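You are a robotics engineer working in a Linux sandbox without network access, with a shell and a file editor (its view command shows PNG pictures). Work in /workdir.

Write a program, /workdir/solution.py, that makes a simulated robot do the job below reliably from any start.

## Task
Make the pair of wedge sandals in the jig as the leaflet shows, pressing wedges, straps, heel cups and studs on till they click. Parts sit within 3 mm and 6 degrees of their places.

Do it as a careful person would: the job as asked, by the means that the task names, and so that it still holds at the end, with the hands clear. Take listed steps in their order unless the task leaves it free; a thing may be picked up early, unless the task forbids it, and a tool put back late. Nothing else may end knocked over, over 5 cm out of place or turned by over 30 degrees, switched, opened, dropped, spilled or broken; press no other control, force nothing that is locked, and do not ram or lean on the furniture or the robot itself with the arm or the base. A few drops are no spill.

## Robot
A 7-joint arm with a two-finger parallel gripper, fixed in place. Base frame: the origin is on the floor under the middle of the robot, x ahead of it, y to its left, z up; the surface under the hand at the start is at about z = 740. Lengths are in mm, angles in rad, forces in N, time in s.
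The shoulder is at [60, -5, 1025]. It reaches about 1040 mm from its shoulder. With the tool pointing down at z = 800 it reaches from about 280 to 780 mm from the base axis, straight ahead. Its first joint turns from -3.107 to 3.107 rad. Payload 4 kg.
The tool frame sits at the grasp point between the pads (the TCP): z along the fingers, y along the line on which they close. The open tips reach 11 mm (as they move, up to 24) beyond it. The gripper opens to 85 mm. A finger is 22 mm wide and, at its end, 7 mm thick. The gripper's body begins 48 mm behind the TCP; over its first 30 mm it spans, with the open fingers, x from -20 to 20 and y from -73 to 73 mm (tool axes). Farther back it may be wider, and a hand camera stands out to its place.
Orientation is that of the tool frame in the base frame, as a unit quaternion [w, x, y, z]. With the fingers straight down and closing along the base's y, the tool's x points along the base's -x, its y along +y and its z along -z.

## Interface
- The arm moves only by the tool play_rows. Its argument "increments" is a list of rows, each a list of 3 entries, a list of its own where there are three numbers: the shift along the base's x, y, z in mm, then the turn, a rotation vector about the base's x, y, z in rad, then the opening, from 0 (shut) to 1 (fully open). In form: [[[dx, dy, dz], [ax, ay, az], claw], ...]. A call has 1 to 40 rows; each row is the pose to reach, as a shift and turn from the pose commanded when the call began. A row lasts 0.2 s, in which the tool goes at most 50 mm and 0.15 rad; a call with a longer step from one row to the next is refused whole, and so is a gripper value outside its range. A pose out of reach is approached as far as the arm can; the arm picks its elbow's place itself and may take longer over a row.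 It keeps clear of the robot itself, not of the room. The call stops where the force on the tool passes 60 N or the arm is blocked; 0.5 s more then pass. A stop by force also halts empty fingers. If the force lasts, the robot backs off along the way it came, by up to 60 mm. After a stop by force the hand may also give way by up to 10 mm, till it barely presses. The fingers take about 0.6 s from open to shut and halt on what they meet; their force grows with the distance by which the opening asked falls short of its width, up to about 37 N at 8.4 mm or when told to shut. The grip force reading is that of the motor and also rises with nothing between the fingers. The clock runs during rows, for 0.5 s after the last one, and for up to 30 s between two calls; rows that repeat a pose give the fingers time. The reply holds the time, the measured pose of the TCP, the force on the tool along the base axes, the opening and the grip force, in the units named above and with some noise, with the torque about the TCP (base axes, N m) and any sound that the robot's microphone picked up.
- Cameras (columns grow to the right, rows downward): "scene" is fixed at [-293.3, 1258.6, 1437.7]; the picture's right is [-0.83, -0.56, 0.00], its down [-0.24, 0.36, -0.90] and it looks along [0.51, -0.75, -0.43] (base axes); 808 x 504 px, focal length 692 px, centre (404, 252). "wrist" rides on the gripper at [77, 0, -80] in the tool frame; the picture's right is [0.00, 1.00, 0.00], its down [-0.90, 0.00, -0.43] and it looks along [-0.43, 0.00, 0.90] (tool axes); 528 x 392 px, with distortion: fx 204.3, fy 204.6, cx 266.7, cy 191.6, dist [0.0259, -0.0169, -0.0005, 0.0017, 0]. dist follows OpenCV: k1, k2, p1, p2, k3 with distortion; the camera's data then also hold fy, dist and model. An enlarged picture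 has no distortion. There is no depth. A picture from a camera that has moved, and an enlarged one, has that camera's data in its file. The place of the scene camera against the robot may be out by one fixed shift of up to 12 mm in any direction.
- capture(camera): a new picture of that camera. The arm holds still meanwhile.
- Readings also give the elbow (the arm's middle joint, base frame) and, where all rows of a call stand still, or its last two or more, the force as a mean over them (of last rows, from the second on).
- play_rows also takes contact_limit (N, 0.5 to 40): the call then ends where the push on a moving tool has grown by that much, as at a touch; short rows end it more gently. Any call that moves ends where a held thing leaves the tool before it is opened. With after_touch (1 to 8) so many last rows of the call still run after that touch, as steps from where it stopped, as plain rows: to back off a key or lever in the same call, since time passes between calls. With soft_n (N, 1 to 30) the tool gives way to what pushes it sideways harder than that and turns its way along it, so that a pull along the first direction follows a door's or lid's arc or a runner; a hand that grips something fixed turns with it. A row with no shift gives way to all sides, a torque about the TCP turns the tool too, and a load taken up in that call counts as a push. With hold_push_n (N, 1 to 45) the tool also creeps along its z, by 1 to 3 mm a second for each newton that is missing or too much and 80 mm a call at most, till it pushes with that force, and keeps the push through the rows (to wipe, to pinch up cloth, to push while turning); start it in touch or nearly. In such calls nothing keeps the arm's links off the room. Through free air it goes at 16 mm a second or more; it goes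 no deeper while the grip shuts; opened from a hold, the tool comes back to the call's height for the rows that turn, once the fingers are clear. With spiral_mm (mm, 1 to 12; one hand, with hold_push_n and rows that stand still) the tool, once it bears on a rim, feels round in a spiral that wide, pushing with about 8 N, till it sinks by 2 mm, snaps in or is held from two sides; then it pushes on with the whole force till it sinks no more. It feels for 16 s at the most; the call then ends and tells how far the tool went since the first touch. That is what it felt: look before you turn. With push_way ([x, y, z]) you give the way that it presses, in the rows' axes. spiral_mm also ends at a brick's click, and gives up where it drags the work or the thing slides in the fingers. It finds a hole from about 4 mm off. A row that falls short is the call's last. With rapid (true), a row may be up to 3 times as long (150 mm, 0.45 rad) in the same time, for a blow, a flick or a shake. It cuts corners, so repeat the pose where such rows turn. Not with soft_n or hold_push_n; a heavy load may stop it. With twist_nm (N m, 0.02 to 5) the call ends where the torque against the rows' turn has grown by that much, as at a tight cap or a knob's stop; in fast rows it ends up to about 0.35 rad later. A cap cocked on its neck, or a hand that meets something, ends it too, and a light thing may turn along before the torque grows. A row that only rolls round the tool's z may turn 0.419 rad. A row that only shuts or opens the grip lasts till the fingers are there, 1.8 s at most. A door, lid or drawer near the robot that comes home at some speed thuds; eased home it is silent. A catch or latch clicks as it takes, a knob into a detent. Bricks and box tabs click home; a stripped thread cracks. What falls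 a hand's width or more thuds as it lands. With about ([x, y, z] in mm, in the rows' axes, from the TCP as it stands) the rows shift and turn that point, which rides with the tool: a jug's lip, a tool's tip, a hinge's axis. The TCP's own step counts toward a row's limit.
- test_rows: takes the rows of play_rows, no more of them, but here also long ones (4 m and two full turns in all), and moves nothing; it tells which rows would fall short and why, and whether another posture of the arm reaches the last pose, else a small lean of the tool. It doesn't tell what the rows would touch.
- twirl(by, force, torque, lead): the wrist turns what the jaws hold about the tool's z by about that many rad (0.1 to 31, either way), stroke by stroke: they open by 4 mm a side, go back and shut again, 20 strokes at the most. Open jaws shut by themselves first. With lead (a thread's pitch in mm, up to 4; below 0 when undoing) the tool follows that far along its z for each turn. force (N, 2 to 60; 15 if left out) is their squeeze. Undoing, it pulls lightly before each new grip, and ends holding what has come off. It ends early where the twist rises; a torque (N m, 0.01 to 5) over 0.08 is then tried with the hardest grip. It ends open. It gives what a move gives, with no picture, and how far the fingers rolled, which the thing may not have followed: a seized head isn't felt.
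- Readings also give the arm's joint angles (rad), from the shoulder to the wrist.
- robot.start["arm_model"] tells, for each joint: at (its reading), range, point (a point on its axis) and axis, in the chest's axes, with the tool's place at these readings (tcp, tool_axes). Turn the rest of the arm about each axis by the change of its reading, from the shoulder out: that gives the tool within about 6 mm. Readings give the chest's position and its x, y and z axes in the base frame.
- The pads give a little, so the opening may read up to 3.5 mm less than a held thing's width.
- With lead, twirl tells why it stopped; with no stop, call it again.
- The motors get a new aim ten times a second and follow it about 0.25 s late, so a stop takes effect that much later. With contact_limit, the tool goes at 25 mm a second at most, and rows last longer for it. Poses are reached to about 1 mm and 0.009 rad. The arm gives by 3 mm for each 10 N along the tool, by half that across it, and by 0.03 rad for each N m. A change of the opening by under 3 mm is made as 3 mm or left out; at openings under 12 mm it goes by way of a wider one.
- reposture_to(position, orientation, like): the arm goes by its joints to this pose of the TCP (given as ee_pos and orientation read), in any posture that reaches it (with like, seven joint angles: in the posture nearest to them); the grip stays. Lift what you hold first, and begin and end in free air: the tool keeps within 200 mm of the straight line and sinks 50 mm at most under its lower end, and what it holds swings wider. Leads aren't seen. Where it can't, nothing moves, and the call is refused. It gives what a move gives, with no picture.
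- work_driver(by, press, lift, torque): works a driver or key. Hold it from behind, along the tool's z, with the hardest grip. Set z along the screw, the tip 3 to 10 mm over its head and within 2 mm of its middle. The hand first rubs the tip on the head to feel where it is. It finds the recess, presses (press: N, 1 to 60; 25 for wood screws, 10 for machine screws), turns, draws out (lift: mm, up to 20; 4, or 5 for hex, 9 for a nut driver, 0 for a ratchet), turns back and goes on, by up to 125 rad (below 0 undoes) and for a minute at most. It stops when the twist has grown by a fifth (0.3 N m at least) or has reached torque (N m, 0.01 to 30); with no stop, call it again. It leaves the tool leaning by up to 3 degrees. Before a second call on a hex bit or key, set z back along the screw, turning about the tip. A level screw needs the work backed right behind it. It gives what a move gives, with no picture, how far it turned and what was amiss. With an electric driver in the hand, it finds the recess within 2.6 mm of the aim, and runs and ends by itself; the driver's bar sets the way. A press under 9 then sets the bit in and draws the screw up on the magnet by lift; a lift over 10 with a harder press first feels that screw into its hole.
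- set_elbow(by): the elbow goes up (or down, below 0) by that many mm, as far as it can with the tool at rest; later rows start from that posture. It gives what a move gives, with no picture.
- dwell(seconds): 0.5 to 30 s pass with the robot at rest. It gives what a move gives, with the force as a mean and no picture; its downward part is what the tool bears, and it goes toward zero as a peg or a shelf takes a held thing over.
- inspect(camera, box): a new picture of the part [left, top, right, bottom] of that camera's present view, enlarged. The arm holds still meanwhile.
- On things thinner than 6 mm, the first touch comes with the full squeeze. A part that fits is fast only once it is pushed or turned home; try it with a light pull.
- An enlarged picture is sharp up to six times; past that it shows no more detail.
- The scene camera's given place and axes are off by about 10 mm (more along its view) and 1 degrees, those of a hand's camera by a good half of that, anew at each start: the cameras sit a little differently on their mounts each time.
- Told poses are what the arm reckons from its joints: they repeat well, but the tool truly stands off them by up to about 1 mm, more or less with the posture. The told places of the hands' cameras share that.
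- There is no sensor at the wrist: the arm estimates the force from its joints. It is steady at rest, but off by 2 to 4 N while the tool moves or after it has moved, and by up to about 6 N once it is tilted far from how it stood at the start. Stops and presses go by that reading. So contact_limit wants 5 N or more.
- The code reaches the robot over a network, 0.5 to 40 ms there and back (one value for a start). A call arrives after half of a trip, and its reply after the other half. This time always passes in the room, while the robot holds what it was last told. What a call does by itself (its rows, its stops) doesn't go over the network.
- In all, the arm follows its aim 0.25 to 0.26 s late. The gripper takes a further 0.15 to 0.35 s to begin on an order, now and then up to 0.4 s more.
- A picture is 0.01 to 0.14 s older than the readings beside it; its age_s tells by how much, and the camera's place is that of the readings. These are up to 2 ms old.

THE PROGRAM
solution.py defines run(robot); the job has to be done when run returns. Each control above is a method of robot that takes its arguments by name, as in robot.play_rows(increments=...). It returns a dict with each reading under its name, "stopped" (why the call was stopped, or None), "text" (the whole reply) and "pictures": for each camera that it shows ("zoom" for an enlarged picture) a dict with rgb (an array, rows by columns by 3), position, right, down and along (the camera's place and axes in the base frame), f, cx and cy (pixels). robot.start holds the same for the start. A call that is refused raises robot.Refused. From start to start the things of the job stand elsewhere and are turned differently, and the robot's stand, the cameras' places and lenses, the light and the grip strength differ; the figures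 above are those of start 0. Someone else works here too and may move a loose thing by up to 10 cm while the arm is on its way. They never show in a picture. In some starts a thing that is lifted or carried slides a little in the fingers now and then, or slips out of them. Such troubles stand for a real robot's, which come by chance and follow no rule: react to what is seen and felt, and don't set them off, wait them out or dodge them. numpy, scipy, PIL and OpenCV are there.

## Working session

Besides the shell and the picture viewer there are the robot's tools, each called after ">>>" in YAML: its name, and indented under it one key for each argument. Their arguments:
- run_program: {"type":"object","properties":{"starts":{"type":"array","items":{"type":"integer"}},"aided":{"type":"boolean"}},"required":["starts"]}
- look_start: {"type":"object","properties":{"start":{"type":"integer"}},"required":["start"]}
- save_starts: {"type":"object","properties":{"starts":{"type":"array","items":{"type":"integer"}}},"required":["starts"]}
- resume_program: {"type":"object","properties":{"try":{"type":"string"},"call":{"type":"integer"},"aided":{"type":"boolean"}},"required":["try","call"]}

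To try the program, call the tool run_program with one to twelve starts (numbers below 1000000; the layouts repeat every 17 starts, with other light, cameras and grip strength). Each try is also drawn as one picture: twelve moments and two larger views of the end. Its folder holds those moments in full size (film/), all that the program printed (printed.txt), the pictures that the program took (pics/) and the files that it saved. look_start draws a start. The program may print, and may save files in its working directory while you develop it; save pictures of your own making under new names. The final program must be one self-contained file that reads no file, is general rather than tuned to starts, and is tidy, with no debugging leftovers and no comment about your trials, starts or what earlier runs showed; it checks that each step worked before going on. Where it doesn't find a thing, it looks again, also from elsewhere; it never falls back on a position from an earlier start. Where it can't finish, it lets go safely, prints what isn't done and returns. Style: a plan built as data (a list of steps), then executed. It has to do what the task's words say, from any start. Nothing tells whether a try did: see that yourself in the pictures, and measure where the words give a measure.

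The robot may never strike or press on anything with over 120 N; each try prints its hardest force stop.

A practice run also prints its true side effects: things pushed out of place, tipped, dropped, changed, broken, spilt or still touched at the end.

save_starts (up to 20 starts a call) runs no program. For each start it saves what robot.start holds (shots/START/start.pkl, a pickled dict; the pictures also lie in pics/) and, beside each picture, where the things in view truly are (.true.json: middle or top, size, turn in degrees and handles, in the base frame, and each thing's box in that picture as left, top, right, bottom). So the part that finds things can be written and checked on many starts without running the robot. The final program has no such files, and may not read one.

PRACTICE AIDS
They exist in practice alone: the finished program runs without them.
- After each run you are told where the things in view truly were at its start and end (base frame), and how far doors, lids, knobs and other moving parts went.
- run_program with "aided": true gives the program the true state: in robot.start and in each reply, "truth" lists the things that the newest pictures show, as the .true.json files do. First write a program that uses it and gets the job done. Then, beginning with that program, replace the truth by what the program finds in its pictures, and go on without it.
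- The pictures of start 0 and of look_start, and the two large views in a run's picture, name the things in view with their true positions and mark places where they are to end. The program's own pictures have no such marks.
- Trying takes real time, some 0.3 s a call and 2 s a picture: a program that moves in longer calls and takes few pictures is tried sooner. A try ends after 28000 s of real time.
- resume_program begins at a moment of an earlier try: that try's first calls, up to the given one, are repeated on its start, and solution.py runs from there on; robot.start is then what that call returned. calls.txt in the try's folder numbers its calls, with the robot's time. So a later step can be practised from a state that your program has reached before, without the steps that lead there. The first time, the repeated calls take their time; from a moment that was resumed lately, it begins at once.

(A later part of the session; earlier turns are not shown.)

```bash
cd /workdir && cat src/e_scene.py && cat src/f_arm.py
```

```text
# --------------------------------------------------------------------------------- scene

TABLE = 740.0


class Terrain:
    """The height of everything on the table, widened by several margins."""

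    MARGINS = 1, 4, 8, 22

    def __init__(self, things, floor):
        points = np.vstack([[[0, 0, floor]]] + [apply(t.pose, t.kind.points) for t in things])
        self.floor, self.origin = floor, points[:, :2].min(0) - 30
        cells = np.round(points[:, :2] - self.origin).astype(int)
        heights = np.full(cells.max(0) + 30, floor, np.float32)
        np.maximum.at(heights, tuple(cells.T), points[:, 2].astype(np.float32))
        self.heights = {}
        for margin, by in zip(self.MARGINS, np.diff(self.MARGINS, prepend=0)):
            square = np.ones((2 * by + 1,) * 2, np.uint8)
            heights = self.heights[margin] = grown(heights, by) if 1 < by < 5 else cv2.dilate(heights, square)

    def clearance(self, points, margin):
        """How far the points are above the terrain, at the least, along their last but one axis."""
        heights = self.heights[margin]
        cells = np.clip((points[..., :2] - self.origin + 0.5).astype(int), 0, np.array(heights.shape) - 1)
        return (points[..., 2] - heights[cells[..., 0], cells[..., 1]]).min(-1)


class Scene:
    """What is known to be on the table: loose things, and the jig with what sits in it.

    gone: the things that are no longer where they were seen.
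    """

    def __init__(self):
        self.loose, self.fixed, self.gone, self.floor = [], [], [], TABLE

    def terrain(self, without=None):
        return Terrain([t for t in self.loose + self.fixed if t is not without], self.floor)

    def find(self, kind):
        return [t for t in self.loose if t.kind is kind]

    def spots(self, jig, kind, terrain):
        """Free places beside the jig to rest a part: the roomiest on either side."""
        ring = np.vstack([level(circle(r, 40), terrain.floor + 0.5) for r in np.arange(0, kind.radius + 120, 15)])
        found = []
        for side in (-1, 1):
            places = apply(jig, [(side * x, y, -JIG_THICKNESS) for x in range(210, 520, 20) for y in range(-60, 61, 20)])
            places[:, 2] = terrain.floor
            blocked = terrain.clearance((places * [1, 1, 0])[:, None, None] + ring[:, None], 8) < 0
            room = np.where(blocked, np.linalg.norm(ring[:, :2], axis=1), kind.radius + 120).min(1) - kind.radius
            best = np.argmax(room - 0.25 * abs(np.linalg.norm((places - SHOULDER)[:, :2], axis=1) - 560))
            found += [places[best]] if room[best] > 0 else []
        return found

    def screens(self, view, kind, pose, without=None):
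        """The triangles of the things that may stand before something at this pose."""
        eye, centre = view.pose[:3, 3], apply(pose, kind.centre)
        sight = unit(centre - eye)
        return [t.triangles for t in self.loose + self.fixed if t is not without
                and np.linalg.norm(np.cross(t.centre - eye, sight)) < t.kind.radius + kind.radius]

    def check(self, view, kind, guess, reach, without=None):
        """Fits a guess to the view. The support is nil where the colour is not there."""
        screens = self.screens(view, kind, guess, without)
        thing = view.locate(kind, guess, self.floor, reach, screens)
        if view.filling(thing, screens) < (FILLED if thing.support < SURE else FILLED / 2):
            thing.support = 0.0
        return thing

    def furnish(self, view, jig):
        """Finds the leaflet and the shoe box behind the jig, which the hand has to keep clear of."""
        evidence = (1 - 2 * view.likeness("table")) * view.table_top()
        for kind in FURNITURE:
            guesses = [(score, pose) for x in range(-600, 601, 200)
                       for score, pose in view.guesses(kind, evidence, apply(jig, [x, 430, -JIG_THICKNESS]), 130)
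                       if any(abs(heading(inverse(jig) @ pose @ s)) < 0.7 for s in kind.symmetries)]
            thing = view.search(kind, sorted(guesses, key=lambda item: -item[0]), FLAT)
            if thing:
                self.fixed.append(thing)
                evidence = evidence * (1 - view.silhouette(thing.triangles))

    def update(self, view, kinds):
        """Follows the known things in the view, drops those that are gone and adds new ones."""
        doubted = []
        for thing in list(self.loose):
            if view.inside(view.pixels(apply(thing.pose, thing.kind.corners))).mean() < 0.5:
                continue
            again = self.check(view, thing.kind, thing.pose, 3, thing)
            if again.seen < max(0.5, thing.seen - 0.3):
                continue
            if again.support >= LIKELY:
                thing.pose, thing.support, thing.seen = again.pose, again.support, again.seen
            if again.support < SURE and thing.kind.pinches:
                self.loose.remove(thing)
                doubted.append((thing, again.support))
        found = self.discover(view, kinds)
        for thing, support in doubted:
            rivals = [t for t in found if overlap(t, thing)]
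            if support and all(t.support < thing.support for t in rivals):
                self.loose = [t for t in self.loose if t not in rivals] + [thing]
            elif not any(t.kind is thing.kind for t in found):
                self.gone.append(thing)

    def discover(self, view, kinds):
        """Explains patches of colour that no known thing covers, the largest kinds first."""
        table_top = view.table_top()
        masks, found = {t: grown(view.silhouette(t.triangles), 2) > 0 for t in self.loose + self.fixed}, []
        kinds = sorted(kinds, key=lambda kind: -kind.area)
        for colour, large in dict.fromkeys((k.colour, k.radius > 140) for k in kinds):
            failed = np.zeros(view.shape, bool)
            while True:
                known = [mask for t, mask in masks.items() if colour == "wood" or not is_board(t.kind)]
                free = table_top & ~np.any([np.zeros(view.shape, bool)] + known, 0)
                wanted = [k for k in kinds if (k.colour, k.radius > 140) == (colour, large)
                          and (k.pinches or not any(t.kind is k for t in masks))]
                patch = largest_patch(free & ~failed & (view.likeness(colour) > 0.5))
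                pixels = np.argwhere(patch)[:, ::-1]
                area = len(pixels) and len(pixels) * view.grain(view.on_level(pixels, self.floor).mean(0)) ** 2
                wanted = [k for k in wanted if area > 0.3 * k.area]
                if not wanted:
                    break
                evidence = (2 * grown(view.likeness(colour), 1) - 1) * free
                thing = self.explain(view, wanted, pixels, evidence)
                if thing:
                    self.loose.append(thing)
                    found.append(thing)
                    masks[thing] = grown(view.silhouette(thing.triangles), 2) > 0
                if not thing or not (masks[thing] & patch).any():
                    failed |= patch
        return found

    def explain(self, view, kinds, pixels, evidence):
        """The thing that fits best to a patch of colour, if any fits."""
        guesses = []
        for kind in kinds:
            ground = view.on_level(pixels, self.floor + min(kind.radius / 4, 12))[:, :2]
            spot, extent = [*(ground.min(0) + ground.max(0)) / 2, self.floor], np.ptp(ground, axis=0).max()
            ranked = view.guesses(kind, evidence, spot, max(0.5 * kind.radius, (extent - kind.radius) / 2))
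            centre = apply(ranked[0][1], kind.centre)[:2]
            if np.linalg.norm(centre - spot[:2]) > 15:
                ranked = view.guesses(kind, evidence, [*centre, self.floor], 0.4 * kind.radius)
            guesses += [(score, kind, pose) for score, pose in distinct(kind, ranked)]
        best = max(score for score, _, _ in guesses)
        rough = [view.fit(kind, pose, FLAT, 3 + kind.radius / 15, self.screens(view, kind, pose))
                 for score, kind, pose in guesses if score > max(0.2, best - 0.25)]
        rough = sorted((t for t in rough if t.support > 0.15), key=lambda t: -t.support)[:3]
        things = [self.check(view, t.kind, t.pose, 3 + t.kind.radius / 25) for t in rough]
        things = [t for t in things if t.support > LIKELY and t.seen > (0.55 if t.kind.pinches else 0.3)
                  and not any(overlap(t, other) for other in self.loose + self.fixed)]
        return max(things, key=lambda t: t.support, default=None)


def is_board(kind):
    return kind.colour == "wood" and not kind.pinches


def largest_patch(mask):
    count, labels, stats, _ = cv2.connectedComponentsWithStats(mask.astype(np.uint8))
    return mask & (labels == 1 + np.argmax(stats[1:, 4])) if count > 1 else mask


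def mismatch(kind, a, b):
    """How far the points of a thing lie apart in two poses, at most, its symmetry aside."""
    corners = kind.corners[::5]
    return min(np.linalg.norm(apply(a @ s, corners) - apply(b, corners), axis=1).max() for s in kind.symmetries)


def distinct(kind, ranked):
    """The best four of the ranked guesses that differ clearly."""
    chosen = []
    for score, pose in ranked:
        if len(chosen) < 4 and all(mismatch(kind, pose, other) > 0.25 * kind.radius for _, other in chosen):
            chosen.append((score, pose))
    return chosen


def overlap(a, b):
    """Whether two things claim the same room."""
    if np.linalg.norm(a.centre - b.centre) > a.kind.radius + b.kind.radius:
        return False
    small, large = sorted((a, b), key=lambda t: t.kind.radius)
    if large.kind in FURNITURE:
        x, y, _ = apply(inverse(large.pose), small.centre) - large.kind.centre
        return bool((np.abs([x, y]) < np.ptp(large.kind.corners, axis=0)[:2] / 2 + 8).all())
    tree = cKDTree(apply(large.pose, large.kind.points[::1 + len(large.kind.points) // 8000]))
    points = apply(small.pose, small.kind.points[::1 + len(small.kind.points) // 300])
    return np.isfinite(tree.query(points, distance_upper_bound=2.5)[0]).mean() > (0.6 if is_board(large.kind) else 0.3)

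# ----------------------------------------------------------------------------------- arm

DOWN = turn(x=np.pi)
SHOULDER = np.array([60.0, 0.0, 1025.0])
UPPER_ARM, FOREARM, HAND = 420.8, 314.3, 309.5
WIDEST = 85.0
CLEAR_FIELD = unit([-0.14, 0, 1])
ROW_LENGTH, ROW_TURN, ROWS_A_CALL = 47.0, 0.14, 21
FINGER = loft([level(rectangle(-x, x, inner, outer), -back) for back, x, inner, outer in (
    (0, 11, 0, 7), (12, 11, 0, 8), (37, 11, 0, 19), (39, 20, 1, 25), (52, 20, 1, 31), (66, 20, 0, 31))])
PALM = prism(rectangle(-20, 20, -62, 62), -85, -52)
BODY = joined([PALM, prism(circle(47), -360, -72),
               prism(rectangle(45, 95, -20, 20), -100, -62), prism(rectangle(-57, -35, -25, 25), -110, -66)])
FINGER_POINTS = np.vstack([FINGER.edges[:, 0], thinned(cloud(FINGER), 7),
                           thinned(cloud(prism(rectangle(-11, 11, 0, 7), -9, 0)), 3)])
BODY_POINTS = np.vstack([BODY.edges[:, 0], thinned(cloud(BODY), 18)])


class Trouble(Exception):
    """Something did not go as planned; the step has to be taken up anew."""


class Missing(Trouble):
    """A part is not where it was last seen."""


def fingertip(width):
    """How far the fingertips reach beyond the TCP."""
    return np.sqrt(57.15 ** 2 - (np.clip(width, 0, WIDEST) / 2 - 5) ** 2) - 32.6


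def fingers(points, width):
    """Points of one finger, given from the middle of its tip's inner edge, for both fingers."""
    one = points + np.stack([0 * width, width / 2, fingertip(width)], -1)[..., None, :]
    return np.concatenate([one, one * [-1, -1, 1]], -2)


def azimuth(point):
    return np.arctan2(point[1] - SHOULDER[1], point[0] - SHOULDER[0])


def posture(tool):
    """The joint angles for tool poses, with the elbow straight up."""
    wrist = tool[..., :3, 3] - HAND * tool[..., :3, 2] - SHOULDER
    span = np.linalg.norm(wrist, axis=-1)
    bend = np.clip((span ** 2 - UPPER_ARM ** 2 - FOREARM ** 2) / (2 * UPPER_ARM * FOREARM), -1, 1)
    q1, q4 = np.arctan2(wrist[..., 1], wrist[..., 0]), np.arccos(bend)
    q2 = np.arccos(wrist[..., 2] / span) - np.arctan2(FOREARM * np.sin(q4), UPPER_ARM + FOREARM * bend)
    forearm = Rotation.from_euler("ZY", np.stack([q1, q2 + q4], -1).reshape(-1, 2))
    m = forearm.inv().as_matrix().reshape(*q1.shape, 3, 3) @ tool[..., :3, :3]
    q5, q6 = -np.arctan2(m[..., 1, 2], m[..., 0, 2]), np.arccos(np.clip(m[..., 2, 2], -1, 1))
    return np.stack([q1, q2, 0 * q1, q4, q5, q6, np.arctan2(m[..., 2, 1], m[..., 2, 0])], -1)


def tool_pose(q):
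    upper = shift(*SHOULDER) @ turn(z=q[0]) @ turn(y=q[1]) @ shift(z=UPPER_ARM)
    lower = upper @ turn(y=q[3]) @ shift(z=FOREARM)
    return lower @ turn(z=-q[4]) @ turn(y=q[5]) @ turn(z=np.pi - q[6]) @ shift(z=HAND)


def reachable(tool):
    """Whether the arm gets there well within its joints' ranges and with its wrist bent."""
    q = posture(tool)
    return ((q > [-2.6, -1, -1, 0.25, -1.9, 0.22, -2.7]) & (q < [2.6, 2.1, 1, 2.47, 1.9, 1.92, 2.7])).all(-1)


def in_rows(path, length=ROW_LENGTH):
    """Poses along a path, after its first, that are one row apart."""
    apart = [max(distance / length, angle / ROW_TURN, 1e-6) for distance, angle in map(difference, path, path[1:])]
    run, path = np.cumsum([0] + apart), np.array(path)
    at = np.linspace(0, run[-1], int(np.ceil(run[-1])) + 1)[1:]
    turns = Slerp(run, Rotation.from_matrix(path[:, :3, :3]))(at).as_matrix()
    places = np.transpose([np.interp(at, run, path[:, k, 3]) for k in range(3)])
    return list(map(frame, turns, places))


class Arm:
    """Moves the arm and works its camera. load: the thing held, with its pose in the tool's frame."""

    def __init__(self, robot):
        self.robot, self.opening, self.load, self.sounds = robot, WIDEST, None, []
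        self.read(robot.start)
        self.aim = self.tool
        self.lens = picture = robot.start["pictures"]["wrist"]
        axes = Rotation.from_matrix(np.transpose([picture[k] for k in ("right", "down", "along")]))
        self.mount = inverse(self.tool) @ frame(axes.as_matrix(), picture["position"])
        tint = (np.log(cv2.blur(picture["rgb"], (5, 5)) + 6.0) @ TINTS).reshape(-1, 3)
        tint = tint[tint[:, 2] > np.median(tint[:, 2]) - 0.3]
        self.blue = np.median(tint[tint[:, 0] < np.percentile(tint[:, 0], 20)], 0)

    def read(self, reply):
        self.tool = frame(Rotation.from_quat(np.roll(reply["orientation"], -1)).as_matrix(), reply["ee_pos"])
        self.joints, self.width = np.array(reply["joint angles"]), reply["grip_width"]
        self.force, self.squeeze = np.array(reply["force"]), reply["grip_force"]
        self.sounds += [word for word in ("snap", "pop") if word in str(reply.get("heard"))]
        return reply

    @property
    def holding(self):
        return self.load is not None and self.squeeze > 2 and self.width > 2

    @property
    def clicked(self):
        return self.sounds[-1:] == ["snap"]

    def play(self, poses, **options):
        """Plays the poses as rows, in as many calls as it takes. Tells the last reply.

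        Rows count from the pose last commanded; `aim` keeps track of that.
        """
        for first in range(0, len(poses), ROWS_A_CALL):
            batch = poses[first:first + ROWS_A_CALL]
            rows = [[(pose[:3, 3] - self.aim[:3, 3]).tolist(), rotation_vector(pose @ inverse(self.aim)).tolist(),
                     float(self.opening / WIDEST)] for pose in batch]
            reply = self.read(self.robot.play_rows(increments=rows, **options))
            self.aim = batch[-1].copy()
            if reply["stopped"] or "hold_push_n" in options:
                self.aim[2, 3] = self.tool[2, 3]
            distance, angle = difference(self.aim, self.tool)
            self.aim = between(self.aim, self.tool, 0.2 if distance < 2 and angle < 0.015 else 1)
            if reply["stopped"]:
                break
        return reply

    def move(self, poses):
        stopped = self.play(poses)["stopped"]
        if stopped:
            raise Trouble(stopped)

    def line(self, goal, length=ROW_LENGTH):
        self.move(in_rows([self.aim, goal], length) + [goal])

    def lower(self, goal, creep):
        """Goes down to the goal, slowly for the last mm, till it touches. Tells whether it did."""
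        near = [shift(z=creep) @ goal] if self.aim[2, 3] > goal[2, 3] + creep + 1 else []
        rows = (in_rows([self.aim] + near, 5) if near else []) + in_rows((near or [self.aim]) + [goal], 1.2)
        return bool(self.play(rows, contact_limit=6)["stopped"])

    def push(self, force, **options):
        """Bears straight down with this force for a moment."""
        self.play([self.aim] * 5, hold_push_n=float(force), push_way=[0, 0, -1], **options)

    def grip(self, opening):
        self.opening = np.clip(opening, 0, WIDEST)
        return self.play([self.aim])

    def unwind(self, goal):
        """Goes to a pose in free air by the joints, to take up the usual posture there."""
        quaternion = np.roll(Rotation.from_matrix(goal[:3, :3]).as_quat(), 1)
        self.read(self.robot.reposture_to(position=goal[:3, 3].tolist(), orientation=quaternion.tolist(),
                                          like=posture(goal).tolist()))
        self.aim = self.tool

    def travel(self, goal, terrain):
        """Rises clear of the terrain, swings over as the joints would, and comes down on the goal."""
        start, end = posture(self.tool), posture(goal)
        roll = self.joints[6] + self.joints[4] - start[4]
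        start[6] = roll + wrap(start[6] - roll)
        path = [tool_pose(q) for q in np.linspace(start, end, 3 + int(abs(end - start).max() / 0.04))]
        points = np.vstack([BODY_POINTS, fingers(FINGER_POINTS, self.width), fingers(FINGER_POINTS, self.opening)]
                           + ([apply(self.load.pose, thinned(self.load.kind.points, 8))] if self.load else []))
        swept = np.array([apply(pose, points) for pose in path])
        lift = np.maximum(15 - terrain.clearance(swept, 22), terrain.floor + 55 - swept[..., 2].min(1)).clip(0)
        lift = ndimage.maximum_filter1d(lift, 5)
        lift = np.minimum(np.maximum.accumulate(lift), np.maximum.accumulate(lift[::-1])[::-1])
        path = [shift(z=up) @ pose for up, pose in zip(lift, path)]
        rise = in_rows([self.aim, path[0]]) + path[:1] if lift[0] > 3 else []
        fall = path[-1:] + in_rows([path[-1], goal]) if lift[-1] > 3 else []
        across = in_rows((path if rise else [self.aim] + path[1:])[:None if fall else -1] + ([] if fall else [goal]))
        self.move(rise + across + fall + [goal])
        distance, angle = difference(self.tool, goal)
        if distance > 5 or angle > 0.05:
            raise Trouble("the arm fell short")

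    def viewpoint(self, target, distance, lean=0.0, lean_to=0.0, spin=0.0):
        """The tool pose that has the target amid the camera's clear field.

        lean_to, where the fingers lean to, and spin, where the camera is, count from straight outward.
        """
        rotation = turn(z=azimuth(target) + lean_to) @ turn(y=-lean) @ turn(z=spin - lean_to) @ DOWN
        return shift(*target - apply(rotation, self.mount[:3, 3] + distance * CLEAR_FIELD)) @ rotation

    def view(self, points=None):
        """An enlarged picture that just holds the points, or all that the camera sees."""
        camera, size = self.tool @ self.mount, np.array(self.lens["rgb"].shape[1::-1])
        low, high = np.zeros(2), size
        if points is not None:
            local = apply(inverse(camera), points)
            pixels = local[:, :2] / np.maximum(local[:, 2:], 10) * self.lens["f"] + [self.lens["cx"], self.lens["cy"]]
            pixels = np.clip(pixels, 0, size)
            extent = size * max((np.ptp(pixels, axis=0) / size).max(), 1 / 6)
            low = np.clip((pixels.min(0) + pixels.max(0) - extent) / 2, 0, size - extent)
            high = low + extent
        reply = self.robot.inspect(camera="wrist", box=[int(round(v)) for v in (*low, *high)])
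        hand = fingers(FINGER.triangles.reshape(-1, 3), self.width).reshape(-1, 3, 3)
        view = View(reply["pictures"]["zoom"], camera, apply(self.tool, np.vstack([hand, PALM.triangles])), self.blue)
        self.blue = view.blue
        return view
```

```bash
cd /workdir && sed -n 1,65p src/h_job.py && cat src/g_planner.py
```

```text
# ----------------------------------------------------------------------------------- job

CALIBRATION_VIEWS = (0.5, np.pi / 2, 1.7), (0.45, np.pi, 0.2), (0.15, 0, -0.2), (0.5, -np.pi / 2, -1.7)
SURVEY = [(x, 0) for x in range(520, -521, -260)] + [(x, 290) for x in range(-520, 521, 260)]
SEARCHES = (400, 0.9, 0.0), (280, -0.9, 0.0), (330, 2.2, 1.0)
ATTEMPTS = 6
SLIDES = [shift(z=z) @ turn(y=y) @ turn(z=swivel)
          for z in (0, 6) for y in np.linspace(-0.52, 0.52, 9) for swivel in (-0.14, 0, 0.14)]
TILTS = [shift(z=z) @ turn(x, y) for z in (3, 9, 16) for x in (-0.15, 0, 0.15) for y in (-0.15, 0, 0.15)]


def search_grid(distance):
    return [(x, y) for x in np.linspace(-560, 560, int(2200 / distance)) for y in np.linspace(-20, 330, int(1000 / distance))]


def jig_in(view, near, reach):
    """The jig as a camera sees it whose own pose may still be well off."""
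    kind, evidence = KINDS["jig"], (2 * view.likeness("wood") - 1) * view.open
    jig = view.search(kind, view.guesses(kind, evidence, [*near, TABLE], reach), FREE)
    return jig if jig and jig.support > SURE else None


def calibrated(sightings, mount):
    """The camera's mount and the jig's pose that agree best with all sightings of the jig."""
    def errors(x):
        jig, parts = sightings[0][1].pose @ nudge(x[6:]), [x[:6] / np.repeat([20, 0.05], 3)]
        parts.append(jig[:2, 2] / 0.0005)
        for tool, seen in sightings:
            pose = tool @ mount @ nudge(x[:6]) @ inverse(tool @ mount) @ seen.pose
            error = np.r_[pose[:3, 3] - jig[:3, 3], rotation_vector(pose @ inverse(jig))]
            spread = np.linalg.inv(seen.information) + np.diag(np.repeat([0.35, 0.0015], 3) ** 2)
            parts.append(np.linalg.solve(np.linalg.cholesky(spread), error))
        return np.concatenate(parts)

    best = least_squares(errors, np.zeros(12), x_scale=np.tile(np.repeat([1, 0.003], 3), 2))
    return mount @ nudge(best.x[:6]), sightings[0][1].pose @ nudge(best.x[6:]), abs(best.fun).max()


class Job:
    def __init__(self, robot):
        self.arm, self.scene, self.jig, self.grasp = Arm(robot), Scene(), None, None

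    def find_jig(self):
        """Looks from where the arm is, then all round, till the jig is seen."""
        arm = self.arm
        for bearing in (None, 0.0, 0.7, -0.7, 1.4, -1.4):
            if bearing is not None:
                arm.unwind(arm.viewpoint(apply(turn(z=bearing), [450, 0, TABLE]), 440))
            jig = jig_in(arm.view(), arm.tool[:2, 3], 450)
            if jig:
                return jig
        raise Trouble("the jig is not to be seen")

    def calibrate(self):
        """Finds the jig's pose and the camera's true place on the hand from several views."""
        arm, jig, sightings = self.arm, self.find_jig(), []
        for n, (lean, lean_to, spin) in enumerate(CALIBRATION_VIEWS[::-1 if arm.joints[6] > 0 else 1]):
            poses = [arm.viewpoint(jig.centre, 330, lean * part, lean_to, spin) for part in (1, 0.7, 0.4, 0)]
            pose = next((pose for pose in poses if reachable(pose)), poses[-1])
            if n:
                arm.travel(pose, self.scene.terrain())
            else:
                arm.unwind(pose)
            seen = jig_in(arm.view(apply(jig.pose, 1.1 * jig.kind.corners)), jig.centre[:2], 70)

# ------------------------------------------------------------------------------- planner

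LEANS = np.radians([0, 13, -13, 26, -26, 38, -38, 45, -45, 52, -52])
SWIVELS = np.linspace(-0.3, 0.3, 21)
PAD, TIP_GAP, SIDE_GAP, HOP = 11.0, 0.6, 5.0, 6.0


class Grasp(NamedTuple):
    """The tool's pose in a thing's frame, with the thing's width between the pads."""
    pose: np.ndarray
    width: float
    price: float
    to_seat: bool

    @property
    def opening(self):
        return np.clip(self.width + 2 * SIDE_GAP, 13, WIDEST)


def grasps_on(kind, pose, floor):
    """All ways to take a thing that lies at this pose, with the fingertips off the floor."""
    found, points = [], apply(pose, kind.points[::1 + len(kind.points) // 15000])
    for pinch in kind.pinches:
        point, y = apply(pose, pinch.point), pose[:3, :3] @ unit(pinch.axis)
        if abs(y[2]) > 0.5:
            continue
        near = points[abs((points - point) @ y) < pinch.reach] - point
        across = near[np.linalg.norm(np.cross(near, y), axis=1) < 4] @ y
        room = point[2] - floor - TIP_GAP - abs(y[2]) * (np.ptp(across) / 2 + SIDE_GAP + 7)
        for lean in LEANS:
            z = apply(turn(*y * lean), unit(y * y[2] - UP))
            x = np.cross(y, z) * (-1 if np.cross(y, z)[2] > 0 else 1)
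            side = np.clip((room + pinch.depth * z[2]) / max(-x[2], 1e-6), min(pinch.depth, PAD), PAD)
            share = min(1, room / -(pinch.depth * z[2] + side * x[2]))
            if share < 0.25:
                continue
            tips = share * (pinch.depth * z + side * x) - PAD * x if lean else share * pinch.depth * z
            held = near[(abs((near - tips) @ x) < PAD) & ((near - tips) @ z < 0)] - tips
            if len(held) < 10 or np.ptp(held @ y) > WIDEST - 5:
                continue
            ways = np.outer(np.cos(SWIVELS), y) + np.outer(np.sin(SWIVELS), x)
            closing = ways[np.argmin(np.ptp(held @ ways.T, axis=0) + 6 * abs(SWIVELS))] if np.ptp(across) < 8 else y
            held = held @ closing
            position = point + tips + closing * (held.min() + held.max()) / 2 - z * fingertip(np.ptp(held))
            found += [Grasp(inverse(pose) @ frame(np.c_[np.cross(way, z), way, z], position), np.ptp(held),
                            pinch.price + 6 * (1 - share), pinch.to_seat) for way in (closing, -closing)]
    return found


def prices(kind, grasps, poses, terrain):
    """The price of each grasp on a thing at each of the poses, which are all tilted alike."""
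    held = np.array([grasp.pose for grasp in grasps])
    tools = np.array(poses)[:, None] @ held
    opened = fingers(FINGER_POINTS, np.array([grasp.opening for grasp in grasps]))
    shut = fingers(FINGER_POINTS, np.array([grasp.width for grasp in grasps]))

    def placed(tool, points):
        return points @ tool[:, :3, :3].transpose(0, 2, 1) + tool[:, None, :3, 3]

    itself = Terrain([Thing(kind, poses[0])], terrain.floor)
    fine = (itself.clearance(placed(tools[0], opened), 1) > 0) & (itself.clearance(placed(tools[0], BODY_POINTS), 1) > 4)
    fine = fine & reachable(tools) & reachable(shift(z=70) @ tools)
    result = np.full(fine.shape, np.inf)
    for row, tool, chosen in zip(result, tools, fine):
        if chosen.any():
            tool = tool[chosen]
            tips, body = placed(tool, np.hstack([opened[chosen], shut[chosen]])), placed(tool, BODY_POINTS)
            q = posture(tool)
            price = (3 * (terrain.clearance(tips, 4) < 0) + 1.0 * (terrain.clearance(tips, 8) < 0)
                     + 1.0 * (terrain.clearance(body, 22) < 15) + 2 * np.arccos(-tool[:, 2, 2].clip(-1, 1)) ** 2
                     + 0.1 * abs(q[:, 6]) + 2 * (q[:, 5] < 0.4) + 2 * (q[:, 5] > 1.75) + 2 * (q[:, 3] < 0.45))
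            row[chosen] = np.where((terrain.clearance(tips, 1) > 0) & (terrain.clearance(body, 8) > 5), price, np.inf)
    return result


class Move(NamedTuple):
    """One carry of a part: to its seat, or to a resting place for a new grip. price: of the whole way."""
    price: float
    grasp: Grasp = None
    goal: np.ndarray = None
    seats: bool = False


class Route:
    """The cheapest ways to get a sort of part to a seat."""

    def __init__(self, kind, seat, spots, terrain):
        self.kind, self.terrain, self.known = kind, terrain, {}
        self.seats = [seat @ symmetry for symmetry in kind.symmetries]
        self.rests = [[kind.standing(turn(z=yaw) @ align(down, -UP) @ symmetry, spot)
                       for spot in spots for yaw in np.arange(12) * np.pi / 6]
                      for down in kind.downs if spots
                      for symmetry in (kind.symmetries if abs(down[2]) < 0.5 else [np.eye(4)])]

    def onward(self, grasps, hops, slack=0.0):
        """The price from each grasp on: for each of the like seats, then for each resting pose."""
        def placing(poses):
            return prices(self.kind, grasps, shift(z=slack) @ poses, self.terrain)

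        lean = np.arccos([np.clip(-grasp.pose[2, 2], -1, 1) for grasp in grasps])
        allowed = np.array([grasp.to_seat for grasp in grasps]) & (lean < self.kind.seat_lean + slack / 20)
        return np.vstack([np.where(allowed, placing(self.seats) + 12 * lean ** 2, np.inf)]
                         + [placing(rests) + HOP + self.remaining(n, hops - 1)[:, None]
                            for n, rests in enumerate(self.rests) if hops])

    def taking(self, poses, terrain):
        """The grasps that can take the part from any of these poses, and their prices at each."""
        grasps = grasps_on(self.kind, poses[0], terrain.floor)
        if not grasps:
            return [], None
        price = prices(self.kind, grasps, poses, terrain) + [grasp.price for grasp in grasps]
        useful = np.isfinite(price).any(0)
        return [grasp for grasp, use in zip(grasps, useful) if use], price[:, useful]

    def remaining(self, n, hops):
        """The price of the way on from each resting pose of one sort."""
        if (n, hops) not in self.known:
            grasps, price = self.taking(self.rests[n], self.terrain)
            self.known[n, hops] = ((price + self.onward(grasps, hops).min(0)).min(1) if grasps
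                                   else np.full(len(self.rests[n]), np.inf))
        return self.known[n, hops]

    def cheapest(self, grasps, price, tool=None, slack=0.0):
        best = Move(np.inf)
        for hops in range(3):
            if grasps and best.price - price.min() > hops * HOP:
                total = price + self.onward(grasps, hops, slack)
                goals = sum(self.rests, self.seats)[:len(total)]
                if tool is not None:
                    total += [[apart(tool, goal @ grasps[0].pose)] for goal in goals]
                goal, n = np.unravel_index(np.argmin(total), total.shape)
                if total[goal, n] < best.price:
                    best = Move(total[goal, n], grasps[n], goals[goal], goal < len(self.seats))
        return best

    def from_pose(self, pose, terrain, tool):
        grasps, price = self.taking([pose], terrain)
        return self.cheapest(grasps, price + [apart(tool, pose @ g.pose) for g in grasps]) if grasps else Move(np.inf)

    def from_hand(self, planned, load, tool):
        """The next move for a part in the hand; the grasp as planned stands in for one that is near it."""
        held = planned._replace(pose=inverse(load.pose))
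        distance, angle = difference(held.pose, planned.pose)
        tries = [(planned, 0.0), (held, 2.0)]
        for grasp, slack in tries if distance < 3 and angle < 0.12 else tries[::-1]:
            move = self.cheapest([grasp], np.zeros(1), tool, slack)
            if move.grasp:
                return move._replace(grasp=held)
        raise Trouble("there is nowhere to put the part")


def apart(a, b):
    """A price for the way between two poses, that keeps a plan from wavering."""
    distance, angle = difference(a, b)
    return min(distance / 150, 1) + min(2 * angle, 1) + 0.1 * angle
```

```bash
cd /workdir && cat src/d_vision.py && cat dev/debug.py dev/run_steps.py steps.sh build.sh tr.sh
```

```text
# -------------------------------------------------------------------------------- vision

CONTRASTS = np.array([[1 / 3, 0.9, 0], [1 / 3, -0.9, -0.9], [1 / 3, 0, 0.9]], np.float32) / 120
TINTS = np.array([[1, -0.5, 1 / 3], [0, 1, 1 / 3], [-1, -0.5, 1 / 3]], np.float32)
COLOURS = {  # ranges of warmth, greenness and brightness, as logs against the blue table
    "table": ((-0.12, 0.14), (-0.06, 0.05), (-0.9, 0.45)),
    "black": ((0.3, 0.55), (-0.07, 0.04), (-1.3, -0.35)),
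    "pale": ((0.36, 0.68), (-0.05, 0.07), (-0.45, 1.2)),
    "wood": ((0.76, 1.12), (-0.02, 0.1), (-0.8, 0.7)),
    "brown": ((1.0, 1.8), (-0.09, 0.1), (-1.3, 0.25)),
    "red": ((0.75, 2.2), (-1.1, -0.27), (-1.6, 0.1)),
    "pink": ((0.6, 1.0), (-0.42, -0.17), (-0.5, 0.7)),
    "brass": ((0.6, 2.0), (0.13, 0.4), (-1.2, 0.9)),
}
SURE, LIKELY, FILLED = 0.7, 0.5, 0.6
COLOUR_BLUR = np.array([0.1, 0.04, 0.2], np.float32)
FREE = np.array([8, 8, 8, 0.3, 0.3, 0.3])
LEVEL = np.array([3, 3, 2, 0.004, 0.004, 0.03])
FLAT = np.array([8, 8, 0.3, 0.003, 0.003, 0.3])


def paint(shape, triangles):
    """The mask of those triangles, given in pixels, that face the viewer."""
    mask = np.zeros(shape, np.uint8)
    a, b = triangles[:, 1] - triangles[:, 0], triangles[:, 2] - triangles[:, 0]
    facing = triangles[a[:, 0] * b[:, 1] < a[:, 1] * b[:, 0]]
    for triangle in np.round(facing * 8).astype(np.int32):
        cv2.fillConvexPoly(mask, triangle, 1, cv2.LINE_8, 3)
    return mask


def grown(mask, by):
    size = 2 * int(round(by)) + 1
    return cv2.dilate(mask, cv2.getStructuringElement(cv2.MORPH_ELLIPSE, (size, size)))


def hidden(points, triangles):
    """Which points lie behind any of the triangles, all in the camera's frame."""
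    rays = (points[:, :2] / points[:, 2:]).astype(np.float32)
    triangles = triangles[triangles[..., 2].min(1) > 10]
    flat = (triangles[..., :2] / triangles[..., 2:]).astype(np.float32)
    low, high = flat.min(1), flat.max(1)
    keep = (low < rays.max(0)).all(1) & (high > rays.min(0)).all(1)
    keep[keep] = np.linalg.det(triangles[keep]) < -1e-3
    triangles, low, high = triangles[keep], low[keep], high[keep]
    u, v = rays[:, :1], rays[:, 1:]
    i, k = np.nonzero((u > low[:, 0]) & (u < high[:, 0]) & (v > low[:, 1]) & (v < high[:, 1]))
    shares = np.einsum("ni,nij->nj", points[i], np.linalg.inv(triangles)[k])
    behind = np.zeros(len(points), bool)
    behind[i[(shares >= 0).all(1) & (shares.sum(1) > 1.0003)]] = True
    return behind


class Thing:
    """Something at a pose. support: the share of its edges that a picture bore out."""

    def __init__(self, kind, pose, support=1.0, seen=1.0, information=None):
        self.kind, self.pose = kind, pose
        self.support, self.seen, self.information = support, seen, information

    @property
    def centre(self):
        return apply(self.pose, self.kind.centre)

    @property
    def triangles(self):
        return apply(self.pose, self.kind.mesh.triangles)


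class View:
    """A picture without distortion, its camera's pose and the fingers in front of it."""

    def __init__(self, picture, pose, fingers, blue):
        self.pose, self.fingers, self.f = pose, fingers, picture["f"]
        self.middle = np.array([picture["cx"], picture["cy"]]) - 0.5
        rgb = cv2.GaussianBlur(picture["rgb"].astype(np.float32), (0, 0), 0.7)
        self.shape, self.contrast = rgb.shape[:2], rgb @ CONTRASTS
        tint = np.log(rgb + 6) @ TINTS
        self.open = grown(self.silhouette(fingers), self.f / 60) == 0
        table = (abs(tint - blue) < [0.12, 0.06, 0.8]).all(2) & self.open
        self.blue = np.median(tint[table], 0) if table.mean() > 0.04 else blue
        self.tint, self.likenesses = tint - self.blue, {}

    def pixels(self, points):
        local = apply(inverse(self.pose), points)
        return local[..., :2] / np.maximum(local[..., 2:], 1) * self.f + self.middle

    def inside(self, pixels, margin=3):
        return ((pixels > margin) & (pixels < np.array(self.shape[::-1]) - 1 - margin)).all(-1)

    def on_level(self, pixels, z):
        rays = level((pixels - self.middle) / self.f, 1) @ self.pose[:3, :3].T
        return self.pose[:3, 3] + rays * (z - self.pose[2, 3]) / np.minimum(rays[:, 2:], -0.1)

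    def grain(self, point):
        """The size of a pixel at this point."""
        return max(apply(inverse(self.pose), point)[2], 30) / self.f

    def silhouette(self, triangles):
        ahead = apply(inverse(self.pose), triangles)[..., 2].min(1) > 10
        return paint(self.shape, self.pixels(triangles[ahead]))

    def likeness(self, colour):
        if colour not in self.likenesses:
            low, high = np.array(COLOURS[colour], np.float32).T
            excess = (self.tint - np.clip(self.tint, low, high)) / COLOUR_BLUR
            self.likenesses[colour] = np.exp(-(excess ** 2).sum(2)).astype(np.float32)
        return self.likenesses[colour]

    def table_top(self):
        """The mask of the table with all that is on it."""
        table = cv2.erode((self.likeness("table") > 0.7).astype(np.uint8), np.ones((5, 5)))
        if table.any():
            cv2.fillConvexPoly(table, cv2.convexHull(cv2.findNonZero(table)), 1)
        return self.open & (table > 0)

    def edges(self, kind, pose, screens):
        """Points along the edges that should show, with their directions, in the thing's frame.

        Also tells for each which way is outward, if it is on the outline, and what share
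        of the edges is neither out of the picture nor behind the screens.
        """
        eye = apply(inverse(pose), self.pose[:3, 3])
        start, end, one, other = kind.mesh.edges.transpose(1, 0, 2)
        front, front_too = [(normal * (eye - start)).sum(1) > 0 for normal in (one, other)]
        crease = ((one * other).sum(1) < 0.35) | (abs((one - other) @ pose[2, :3]) > 0.5)
        shown = np.flatnonzero((front != front_too) | (front & crease))
        length = np.linalg.norm(np.cross((end - start)[shown], unit(eye - start[shown])), axis=1)
        run = np.cumsum(length)
        spacing = max(3 * self.grain(apply(pose, kind.centre)), run[-1] / 700)
        at = np.arange(spacing / 2, run[-1], spacing)
        k = np.searchsorted(run, at)
        i = shown[k]
        points = end[i] + (start - end)[i] * ((run[k] - at) / length[k])[:, None]
        outward = (one + other)[i] * ((front != front_too) & other.any(1))[i, None]
        local = inverse(self.pose) @ pose
        own = ~hidden(apply(local, points), apply(local, kind.mesh.triangles))
        covered = hidden(apply(local, points), apply(inverse(self.pose), np.vstack([self.fingers, *screens])))
        keep = own & ~covered & self.inside(self.pixels(apply(pose, points)))
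        return points[keep], unit(end - start)[i][keep], outward[keep], keep.sum() / max(own.sum(), 1)

    def nearest_edges(self, pixels, across, reach):
        """How far along `across` each pixel is from an edge in the picture, and how sure that is."""
        steps = np.arange(-np.ceil(reach) - 1.5, np.ceil(reach) + 1.6, 0.5)
        sideways = np.array([-1.3, 0, 1.3])[:, None, None, None] * (across[:, ::-1] * [1, -1])[:, None]
        grid = (pixels[:, None] + across[:, None] * steps[:, None] + sideways).astype(np.float32)
        left, centre, right = [cv2.remap(self.contrast, lane, None, cv2.INTER_LINEAR,
                                         borderMode=cv2.BORDER_REPLICATE) for lane in grid]
        profile = (left + centre + right) / 3
        slope = np.linalg.norm(profile[:, 2:] - profile[:, :-2], axis=2)
        peaks = (slope[:, 1:-1] >= slope[:, 2:]) & (slope[:, 1:-1] > slope[:, :-2])
        best = np.argmax(peaks * np.sqrt(slope[:, 1:-1]) * np.exp(-(steps[2:-2] / reach) ** 2), 1)
        row = np.arange(len(best))
        before, peak, after = (slope[row, best + k] for k in range(3))
        offset = steps[best + 2] + 0.25 * (before - after) / np.minimum(before - 2 * peak + after, -1e-6)
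        askew = np.linalg.norm((left - right)[row, best + 2], axis=1) / 2.6
        return offset, peaks[row, best] * np.clip((peak - 1.2 * askew - 0.008) / 0.025, 0, 1)

    def fit(self, kind, guess, spread, reach, screens=()):
        """The thing as the edges show it, at most about `reach` mm from the guess.

        spread: how far it may be shifted along and turned about the base's axes.
        """
        pose, moved, camera = guess, np.zeros(7), self.pose
        grain = self.grain(apply(guess, kind.centre))
        prior = np.diag(1 / np.r_[spread, 0.25 * grain] ** 2)
        finest = max(0.4, 1.5 * grain)
        for step, span in enumerate([*np.geomspace(max(reach, finest), finest, 6), finest]):
            if step % 3 == 0:
                points, directions, outward, seen = self.edges(kind, pose, screens)
                if len(points) < 8:
                    return Thing(kind, guess, 0, seen)
            world = apply(pose, points)
            pixels = self.pixels(world)
            along = unit(self.pixels(apply(pose, points + 0.1 * directions)) - pixels)
            across = along[:, ::-1] * [1, -1]
            offset, sure = self.nearest_edges(pixels, across, max(span / grain, 2))
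            found = (pixels + across * offset[:, None] - self.middle) / self.f
            planes = unit(np.c_[across, -(across * found).sum(1)]) @ camera[:3, :3].T
            centre = apply(pose, kind.centre)
            swelling = np.sign((planes * (outward @ pose[:3, :3].T)).sum(1))
            error = ((world - camera[:3, 3]) * planes).sum(1) + swelling * moved[6]
            jacobian = np.c_[planes, np.cross(world - centre, planes), swelling]
            scale = 0.45 * span
            weight = sure / (1 + (error / scale) ** 2) ** 2 / (2 * scale) ** 2
            information = jacobian.T @ (jacobian * weight[:, None]) + prior
            change = -np.linalg.solve(information, jacobian.T @ (weight * error) + prior @ moved)
            moved += change
            pose = shift(*centre) @ nudge(change[:6]) @ shift(*-centre) @ pose
        support = np.mean(sure * np.exp(-(error / (0.6 * finest)) ** 2))
        return Thing(kind, pose, support, seen, np.linalg.inv(np.linalg.inv(information)[:6, :6]))

    def follow(self, kind, guess, others, screens=()):
        """Fits a thing that may be turned in any way near the guess or, failing that, near other poses."""
        def refined(pose, reach):
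            return self.fit(kind, self.fit(kind, pose, FREE, reach, screens).pose, FREE, 1.5, screens)

        best = refined(guess, 4)
        if best.support < SURE:
            rough = sorted((self.fit(kind, pose, FREE, 6, screens) for pose in others), key=lambda t: -t.support)
            best = max([best] + [refined(t.pose, 3) for t in rough[:4]], key=lambda t: t.support * t.seen ** 0.2)
        return best

    def filling(self, thing, screens=()):
        """What share of the thing's visible surface has its colour."""
        local = inverse(self.pose)
        points = apply(thing.pose, thing.kind.points[::max(len(thing.kind.points) // 400, 1)])
        covered = hidden(apply(local, points), apply(local, np.vstack([self.fingers, *screens])))
        pixels = self.pixels(points)
        u, v = np.round(pixels[self.inside(pixels, 0) & ~covered]).astype(int).T
        return grown(self.likeness(thing.kind.colour), 1)[v, u].mean() if len(u) else 0.0

    def locate(self, kind, guess, floor, reach, screens=()):
        """The better of two fits: at rest on the floor, or propped up in any way."""
        flat = self.fit(kind, kind.resting(guess, floor), FLAT, reach, screens)
        if not kind.pinches:
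            return flat
        free = self.fit(kind, guess, FREE, reach, screens)
        free = self.fit(kind, free.pose, FREE, reach / 2, screens)
        sunk = apply(free.pose, kind.corners)[:, 2].min() < floor - 3
        return flat if sunk or free.support < flat.support + 0.04 else free

    def guesses(self, kind, evidence, spot, reach):
        """Poses of rest near the spot, best first, by how well the silhouette covers the evidence."""
        cell, eye = max(0.8, kind.radius / 32), self.pose[:3, 3]

        def shadow(points):
            return (eye + (points - eye) * (eye[2] - spot[2]) / np.maximum(eye[2] - points[..., 2:], 40))[..., :2]

        found = []
        for down in kind.downs:
            rest = kind.standing(align(down, -UP), np.zeros(3))
            whole = 2 * np.pi / (len(kind.symmetries) if abs(down[2]) > 0.99 else 1)
            yaws = np.linspace(0, whole, int(np.ceil(whole / 0.17)) * (1 + (kind.radius > 80)), False)
            poses = [shift(*spot) @ turn(z=yaw) @ rest for yaw in yaws]
            centre = apply(poses[0], kind.centre)
            shapes = (shadow(np.array([apply(pose, kind.mesh.triangles) for pose in poses])) - shadow(centre)) / cell
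            half, slack = int(min(abs(shapes).max(), 90)) + 4, int(reach / cell) + 1
            steps = np.arange(-half - slack, half + slack + 1) * cell
            grid = np.dstack([*np.meshgrid(steps, -steps) + shadow(centre)[:, None, None], 0 * steps + 0 * steps[:, None] + spot[2]])
            patch = cv2.remap(evidence, self.pixels(grid).astype(np.float32), None, cv2.INTER_LINEAR)
            for pose, shape in zip(poses, shapes):
                body = paint((2 * half + 1,) * 2, shape * [1, -1] + half)
                ring = grown(body, 3) - body
                kernel = (0.65 * body / body.sum() - 0.35 * ring / ring.sum()).astype(np.float32)
                _, score, _, (u, v) = cv2.minMaxLoc(cv2.matchTemplate(patch, kernel, cv2.TM_CCORR))
                by = np.array([u - slack, slack - v]) * cell * (eye[2] - centre[2]) / (eye[2] - spot[2])
                found.append((score, shift(*by) @ pose))
        return sorted(found, key=lambda item: -item[0])

    def search(self, kind, guesses, spread):
        """The best fit of a large thing to some rough guesses, if one is good."""
        fits = []
        for _, pose in distinct(kind, guesses):
            for reach in (28, 12, 4):
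                thing = self.fit(kind, pose, 2 * spread, reach)
                pose = thing.pose
            fits.append(thing)
        return max((t for t in fits if t.support > LIKELY and t.seen > 0.4), key=lambda t: t.support, default=None)

# ---- DEBUG
import pickle, time as _time, traceback, os
np.set_printoptions(precision=2, suppress=True, linewidth=200)
LOG = []
_trace = open('trace.txt', 'w', buffering=1)
def trace(*a):
    _print(*a, file=_trace)
def describe(t):
    return f"{t.kind.name:16s} c={t.centre.round(1)} yaw={np.degrees(heading(t.pose)):.1f} tilt={np.degrees(np.arccos(np.clip(t.pose[2,2],-1,1))):.1f} sup={t.support:.2f} seen={t.seen:.2f}"
def dpose(p):
    return f"{p[:3,3].round(2)} {np.degrees(rotation_vector(p)).round(2)}"
SKIP = ('stopped','text','time','ee_pos','orientation','force','moment','grip_width','grip_force','joint angles','elbow','chest position','chest axes','pictures','truth')
class Spy:
    def __init__(s, robot):
        s.robot, s.start, s.Refused, s.n, s.t = robot, robot.start, robot.Refused, 0, 0.
    def __getattr__(s, name):
        def call(**kw):
            r = getattr(s.robot, name)(**kw); s.n += 1; s.last = r; s.t = r.get('time', s.t)
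            if name != 'inspect':
                extra = {k: v for k, v in r.items() if k not in SKIP and 'allow' not in k and not k.startswith('stopped') and k != 'mean force'}
                opts = {k: v for k, v in kw.items() if k not in ('increments','position','orientation','like')}
                inc = kw.get('increments'); d = f" d={np.round(inc[-1][0],1)}" if inc else ''
                trace(f"   #{s.n} {s.t:.1f}s {name[:4]}[{len(inc or [])}]{d} {opts or ''} p={r['ee_pos']} F={r['force']} w={r['grip_width']}/{r['grip_force']:.0f} {'q='+str(np.round(r['joint angles'],1)) if len(inc or [0]*9)>7 and not opts else ''} {(r['stopped'] or '')[:60]} {extra or ''}")
            return r
        return call
_view = Arm.view
def view_logged(self, points=None):
    v = _view(self, points); r = self.robot.last
    e = dict(n=self.robot.n, pic=r['pictures']['zoom'], tool=self.tool, mount=self.mount, width=self.width, fingers=v.fingers.astype(np.float32), blue=v.blue, q=self.joints, fits=[])
    LOG.append(e); v.entry = e; trace(f"   #{self.robot.n} view {len(LOG)-1} f={v.f:.0f}")
    return v
Arm.view = view_logged
_cal = calibrated
def calibrated(sightings, mount):
    m, j, e = _cal(sightings, mount); d = inverse(mount) @ m
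    trace('CAL', [round(float(s.support), 2) for _, s in sightings], d[:3, 3], rotation_vector(d) * 1e3, 'jig', j[:3, 3], rotation_vector(j) * 57.3, 'worst', round(e, 1))
    return m, j, e
def _wrap(cls, name, before=None, after=None):
    f = getattr(cls, name, None)
    if f is None: return
    def g(self, *a, **k):
        memo = before(self, *a, **k) if before else None
        r = f(self, *a, **k)
        if after: after(self, r, memo, *a, **k)
        return r
    setattr(cls, name, g)
def _upd(self, r, old, view, *a, **k):
    view.entry['fits'] += [(t.kind.name, t.pose, t.support) for t in self.loose]
    for t in self.loose:
        if t not in old: trace('      + ' + describe(t))
        elif mismatch(t.kind, old[t], t.pose) > 3: trace(f'      ~ {mismatch(t.kind, old[t], t.pose):.1f} ' + describe(t))
    for t in old:
        if t not in self.loose: trace('      - ' + describe(t))
_wrap(Scene, 'update', lambda self, *a, **k: {t: t.pose for t in self.loose}, _upd)
def _load(self, view, old, *a, **k):
    l = self.arm.load; view.entry['fits'].append((l.kind.name, self.arm.tool @ l.pose, l.support))
    trace(f'      load sup={l.support:.2f} moved {(l.pose[:3,3]-old[:3,3]).round(2)} {np.degrees(rotation_vector(l.pose @ inverse(old))).round(1)}')
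_wrap(Job, 'check_load', lambda self, *a, **k: self.arm.load.pose, _load)
def _corr(self, r, memo, view, step, part):
    b = self.base_of(step); seat = self.jig.pose @ step.seat; pass
    trace('      base', dpose(inverse(seat) @ r @ seat))
_wrap(Job, 'correction', None, _corr)
_wrap(Job, 'pick', lambda self, t, g: trace(f'  PICK {describe(t)} w={g.width:.1f} lean={np.degrees(np.arccos(-(t.pose@g.pose)[2,2].clip(-1,1))):.0f} goal={(t.pose@g.pose)[:3,3]}'))
_wrap(Job, 'rest', lambda self, m: trace(f'  REST {dpose(m.goal)} price={m.price:.1f} goal={(m.goal@m.grasp.pose)[:3,3]}'))
_wrap(Job, 'aim', None, lambda self, r, memo, *a: trace(f'  AIMED goal={r[:3,3]} off {(self.arm.tool[:3,3]-r[:3,3]).round(2)} {np.degrees(rotation_vector(self.arm.tool@inverse(r))).round(2)}'))
def _obs(self, r, memo, step, seat):
    LOG[-1]['fits'].append((r.kind.name, r.pose, r.support))
    trace(f'  SEEN {dpose(inverse(seat) @ r.pose)} mis={r.kind.offset(seat, r.pose):.1f} sup={r.support:.2f}')
_wrap(Job, 'observe', None, _obs)
def snapshot(job, tag):
    a = job.arm
    pickle.dump(dict(n=a.robot.n, mount=a.mount, blue=a.blue, lens=a.lens, opening=a.opening, floor=job.scene.floor,
        loose=[(t.kind.name, t.pose, t.support, t.seen) for t in job.scene.loose], fixed=[(t.kind.name, t.pose) for t in job.scene.fixed]), open(f'state_{tag}.pkl', 'wb'))
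def restore(robot, path):
    d = pickle.load(open(path, 'rb'))
    start = dict(robot.start); start['pictures'] = {'wrist': d['lens']}
    spy = Spy(robot); spy.start = start; spy.n = d['n']
    job = Job(spy); a = job.arm; a.mount, a.blue, a.opening = d['mount'], d['blue'], d['opening']
    job.scene.floor = d['floor']; job.scene.loose = [Thing(KINDS[n], *r) for n, *r in d['loose']]; job.scene.fixed = [Thing(KINDS[n], p) for n, p in d['fixed']]
    job.jig = job.scene.fixed[0]
    return job
def _do(self, step):
    i = [s.title for s in PLAN].index(step.title); snapshot(self, i)
    trace(f'STEP {i} {step.title} call={self.arm.robot.n} t={self.arm.robot.t:.0f} cpu={_time.process_time():.0f}')
_wrap(Job, 'do', _do)
_print = print
def print(*a):
    _print(*a); trace('!!', *a)
def dump():
    pickle.dump(LOG, open('log.pkl', 'wb'))
def run(robot):
    try:
        if RESUME: job = restore(robot, f'/workdir/runs/{RESUME}/state_{FIRST}.pkl')
        else:
            job = Job(Spy(robot)); job.calibrate(); job.survey()
        for step in PLAN[FIRST:LAST]: job.do(step)
        snapshot(job, LAST); trace('END call', job.arm.robot.n)
    except Exception:
        trace(traceback.format_exc()); _print(traceback.format_exc()[-150:])
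    finally:
        dump()
#!/bin/bash
# steps.sh FIRST LAST [RUN_DIR]: debug build that does PLAN[FIRST:LAST], resumed from RUN_DIR's state
cd /workdir; echo "FIRST, LAST, RESUME = $1, $2, '$3'" > tmp/cfg.py; ./build.sh dev/debug.py $X tmp/cfg.py dev/run_steps.py
[ -n "$3" ] && python3 -c "import pickle;print('call',pickle.load(open('runs/$3/state_$1.pkl','rb'))['n'])"
true
#!/bin/bash
# build.sh [extra files]: concatenates src/*.py and the extras into solution.py
cd /workdir; for f in src/*.py "$@"; do cat $f; echo; done | python3 -c "
import sys,re
print(re.sub(r'\n{4,}','\n\n\n',sys.stdin.read()).rstrip())" > solution.py; python3 -m py_compile solution.py && wc -l solution.py; rm -rf __pycache__
#!/bin/bash
# tr.sh RUN [grep -v pattern]: compact trace
cat /workdir/runs/$1*/trace.txt | sed -e "s/, 'push_way': \[0, 0, -1\]//; s/'contact_limit': 6/CL/; s/'hold_push_n'/P/; s/stopped in row \([0-9]*\): the force on the tool changed.*/TOUCH \1/; s/ q=\[[^]]*\]//; s/'the tool went since the first touch'/went/; s/  */ /g" | grep -v "^ File\|^ [a-z~^]*[~^]\|view [0-9]" | grep -v "${2:-zzzz}" | cut -c1-170
```

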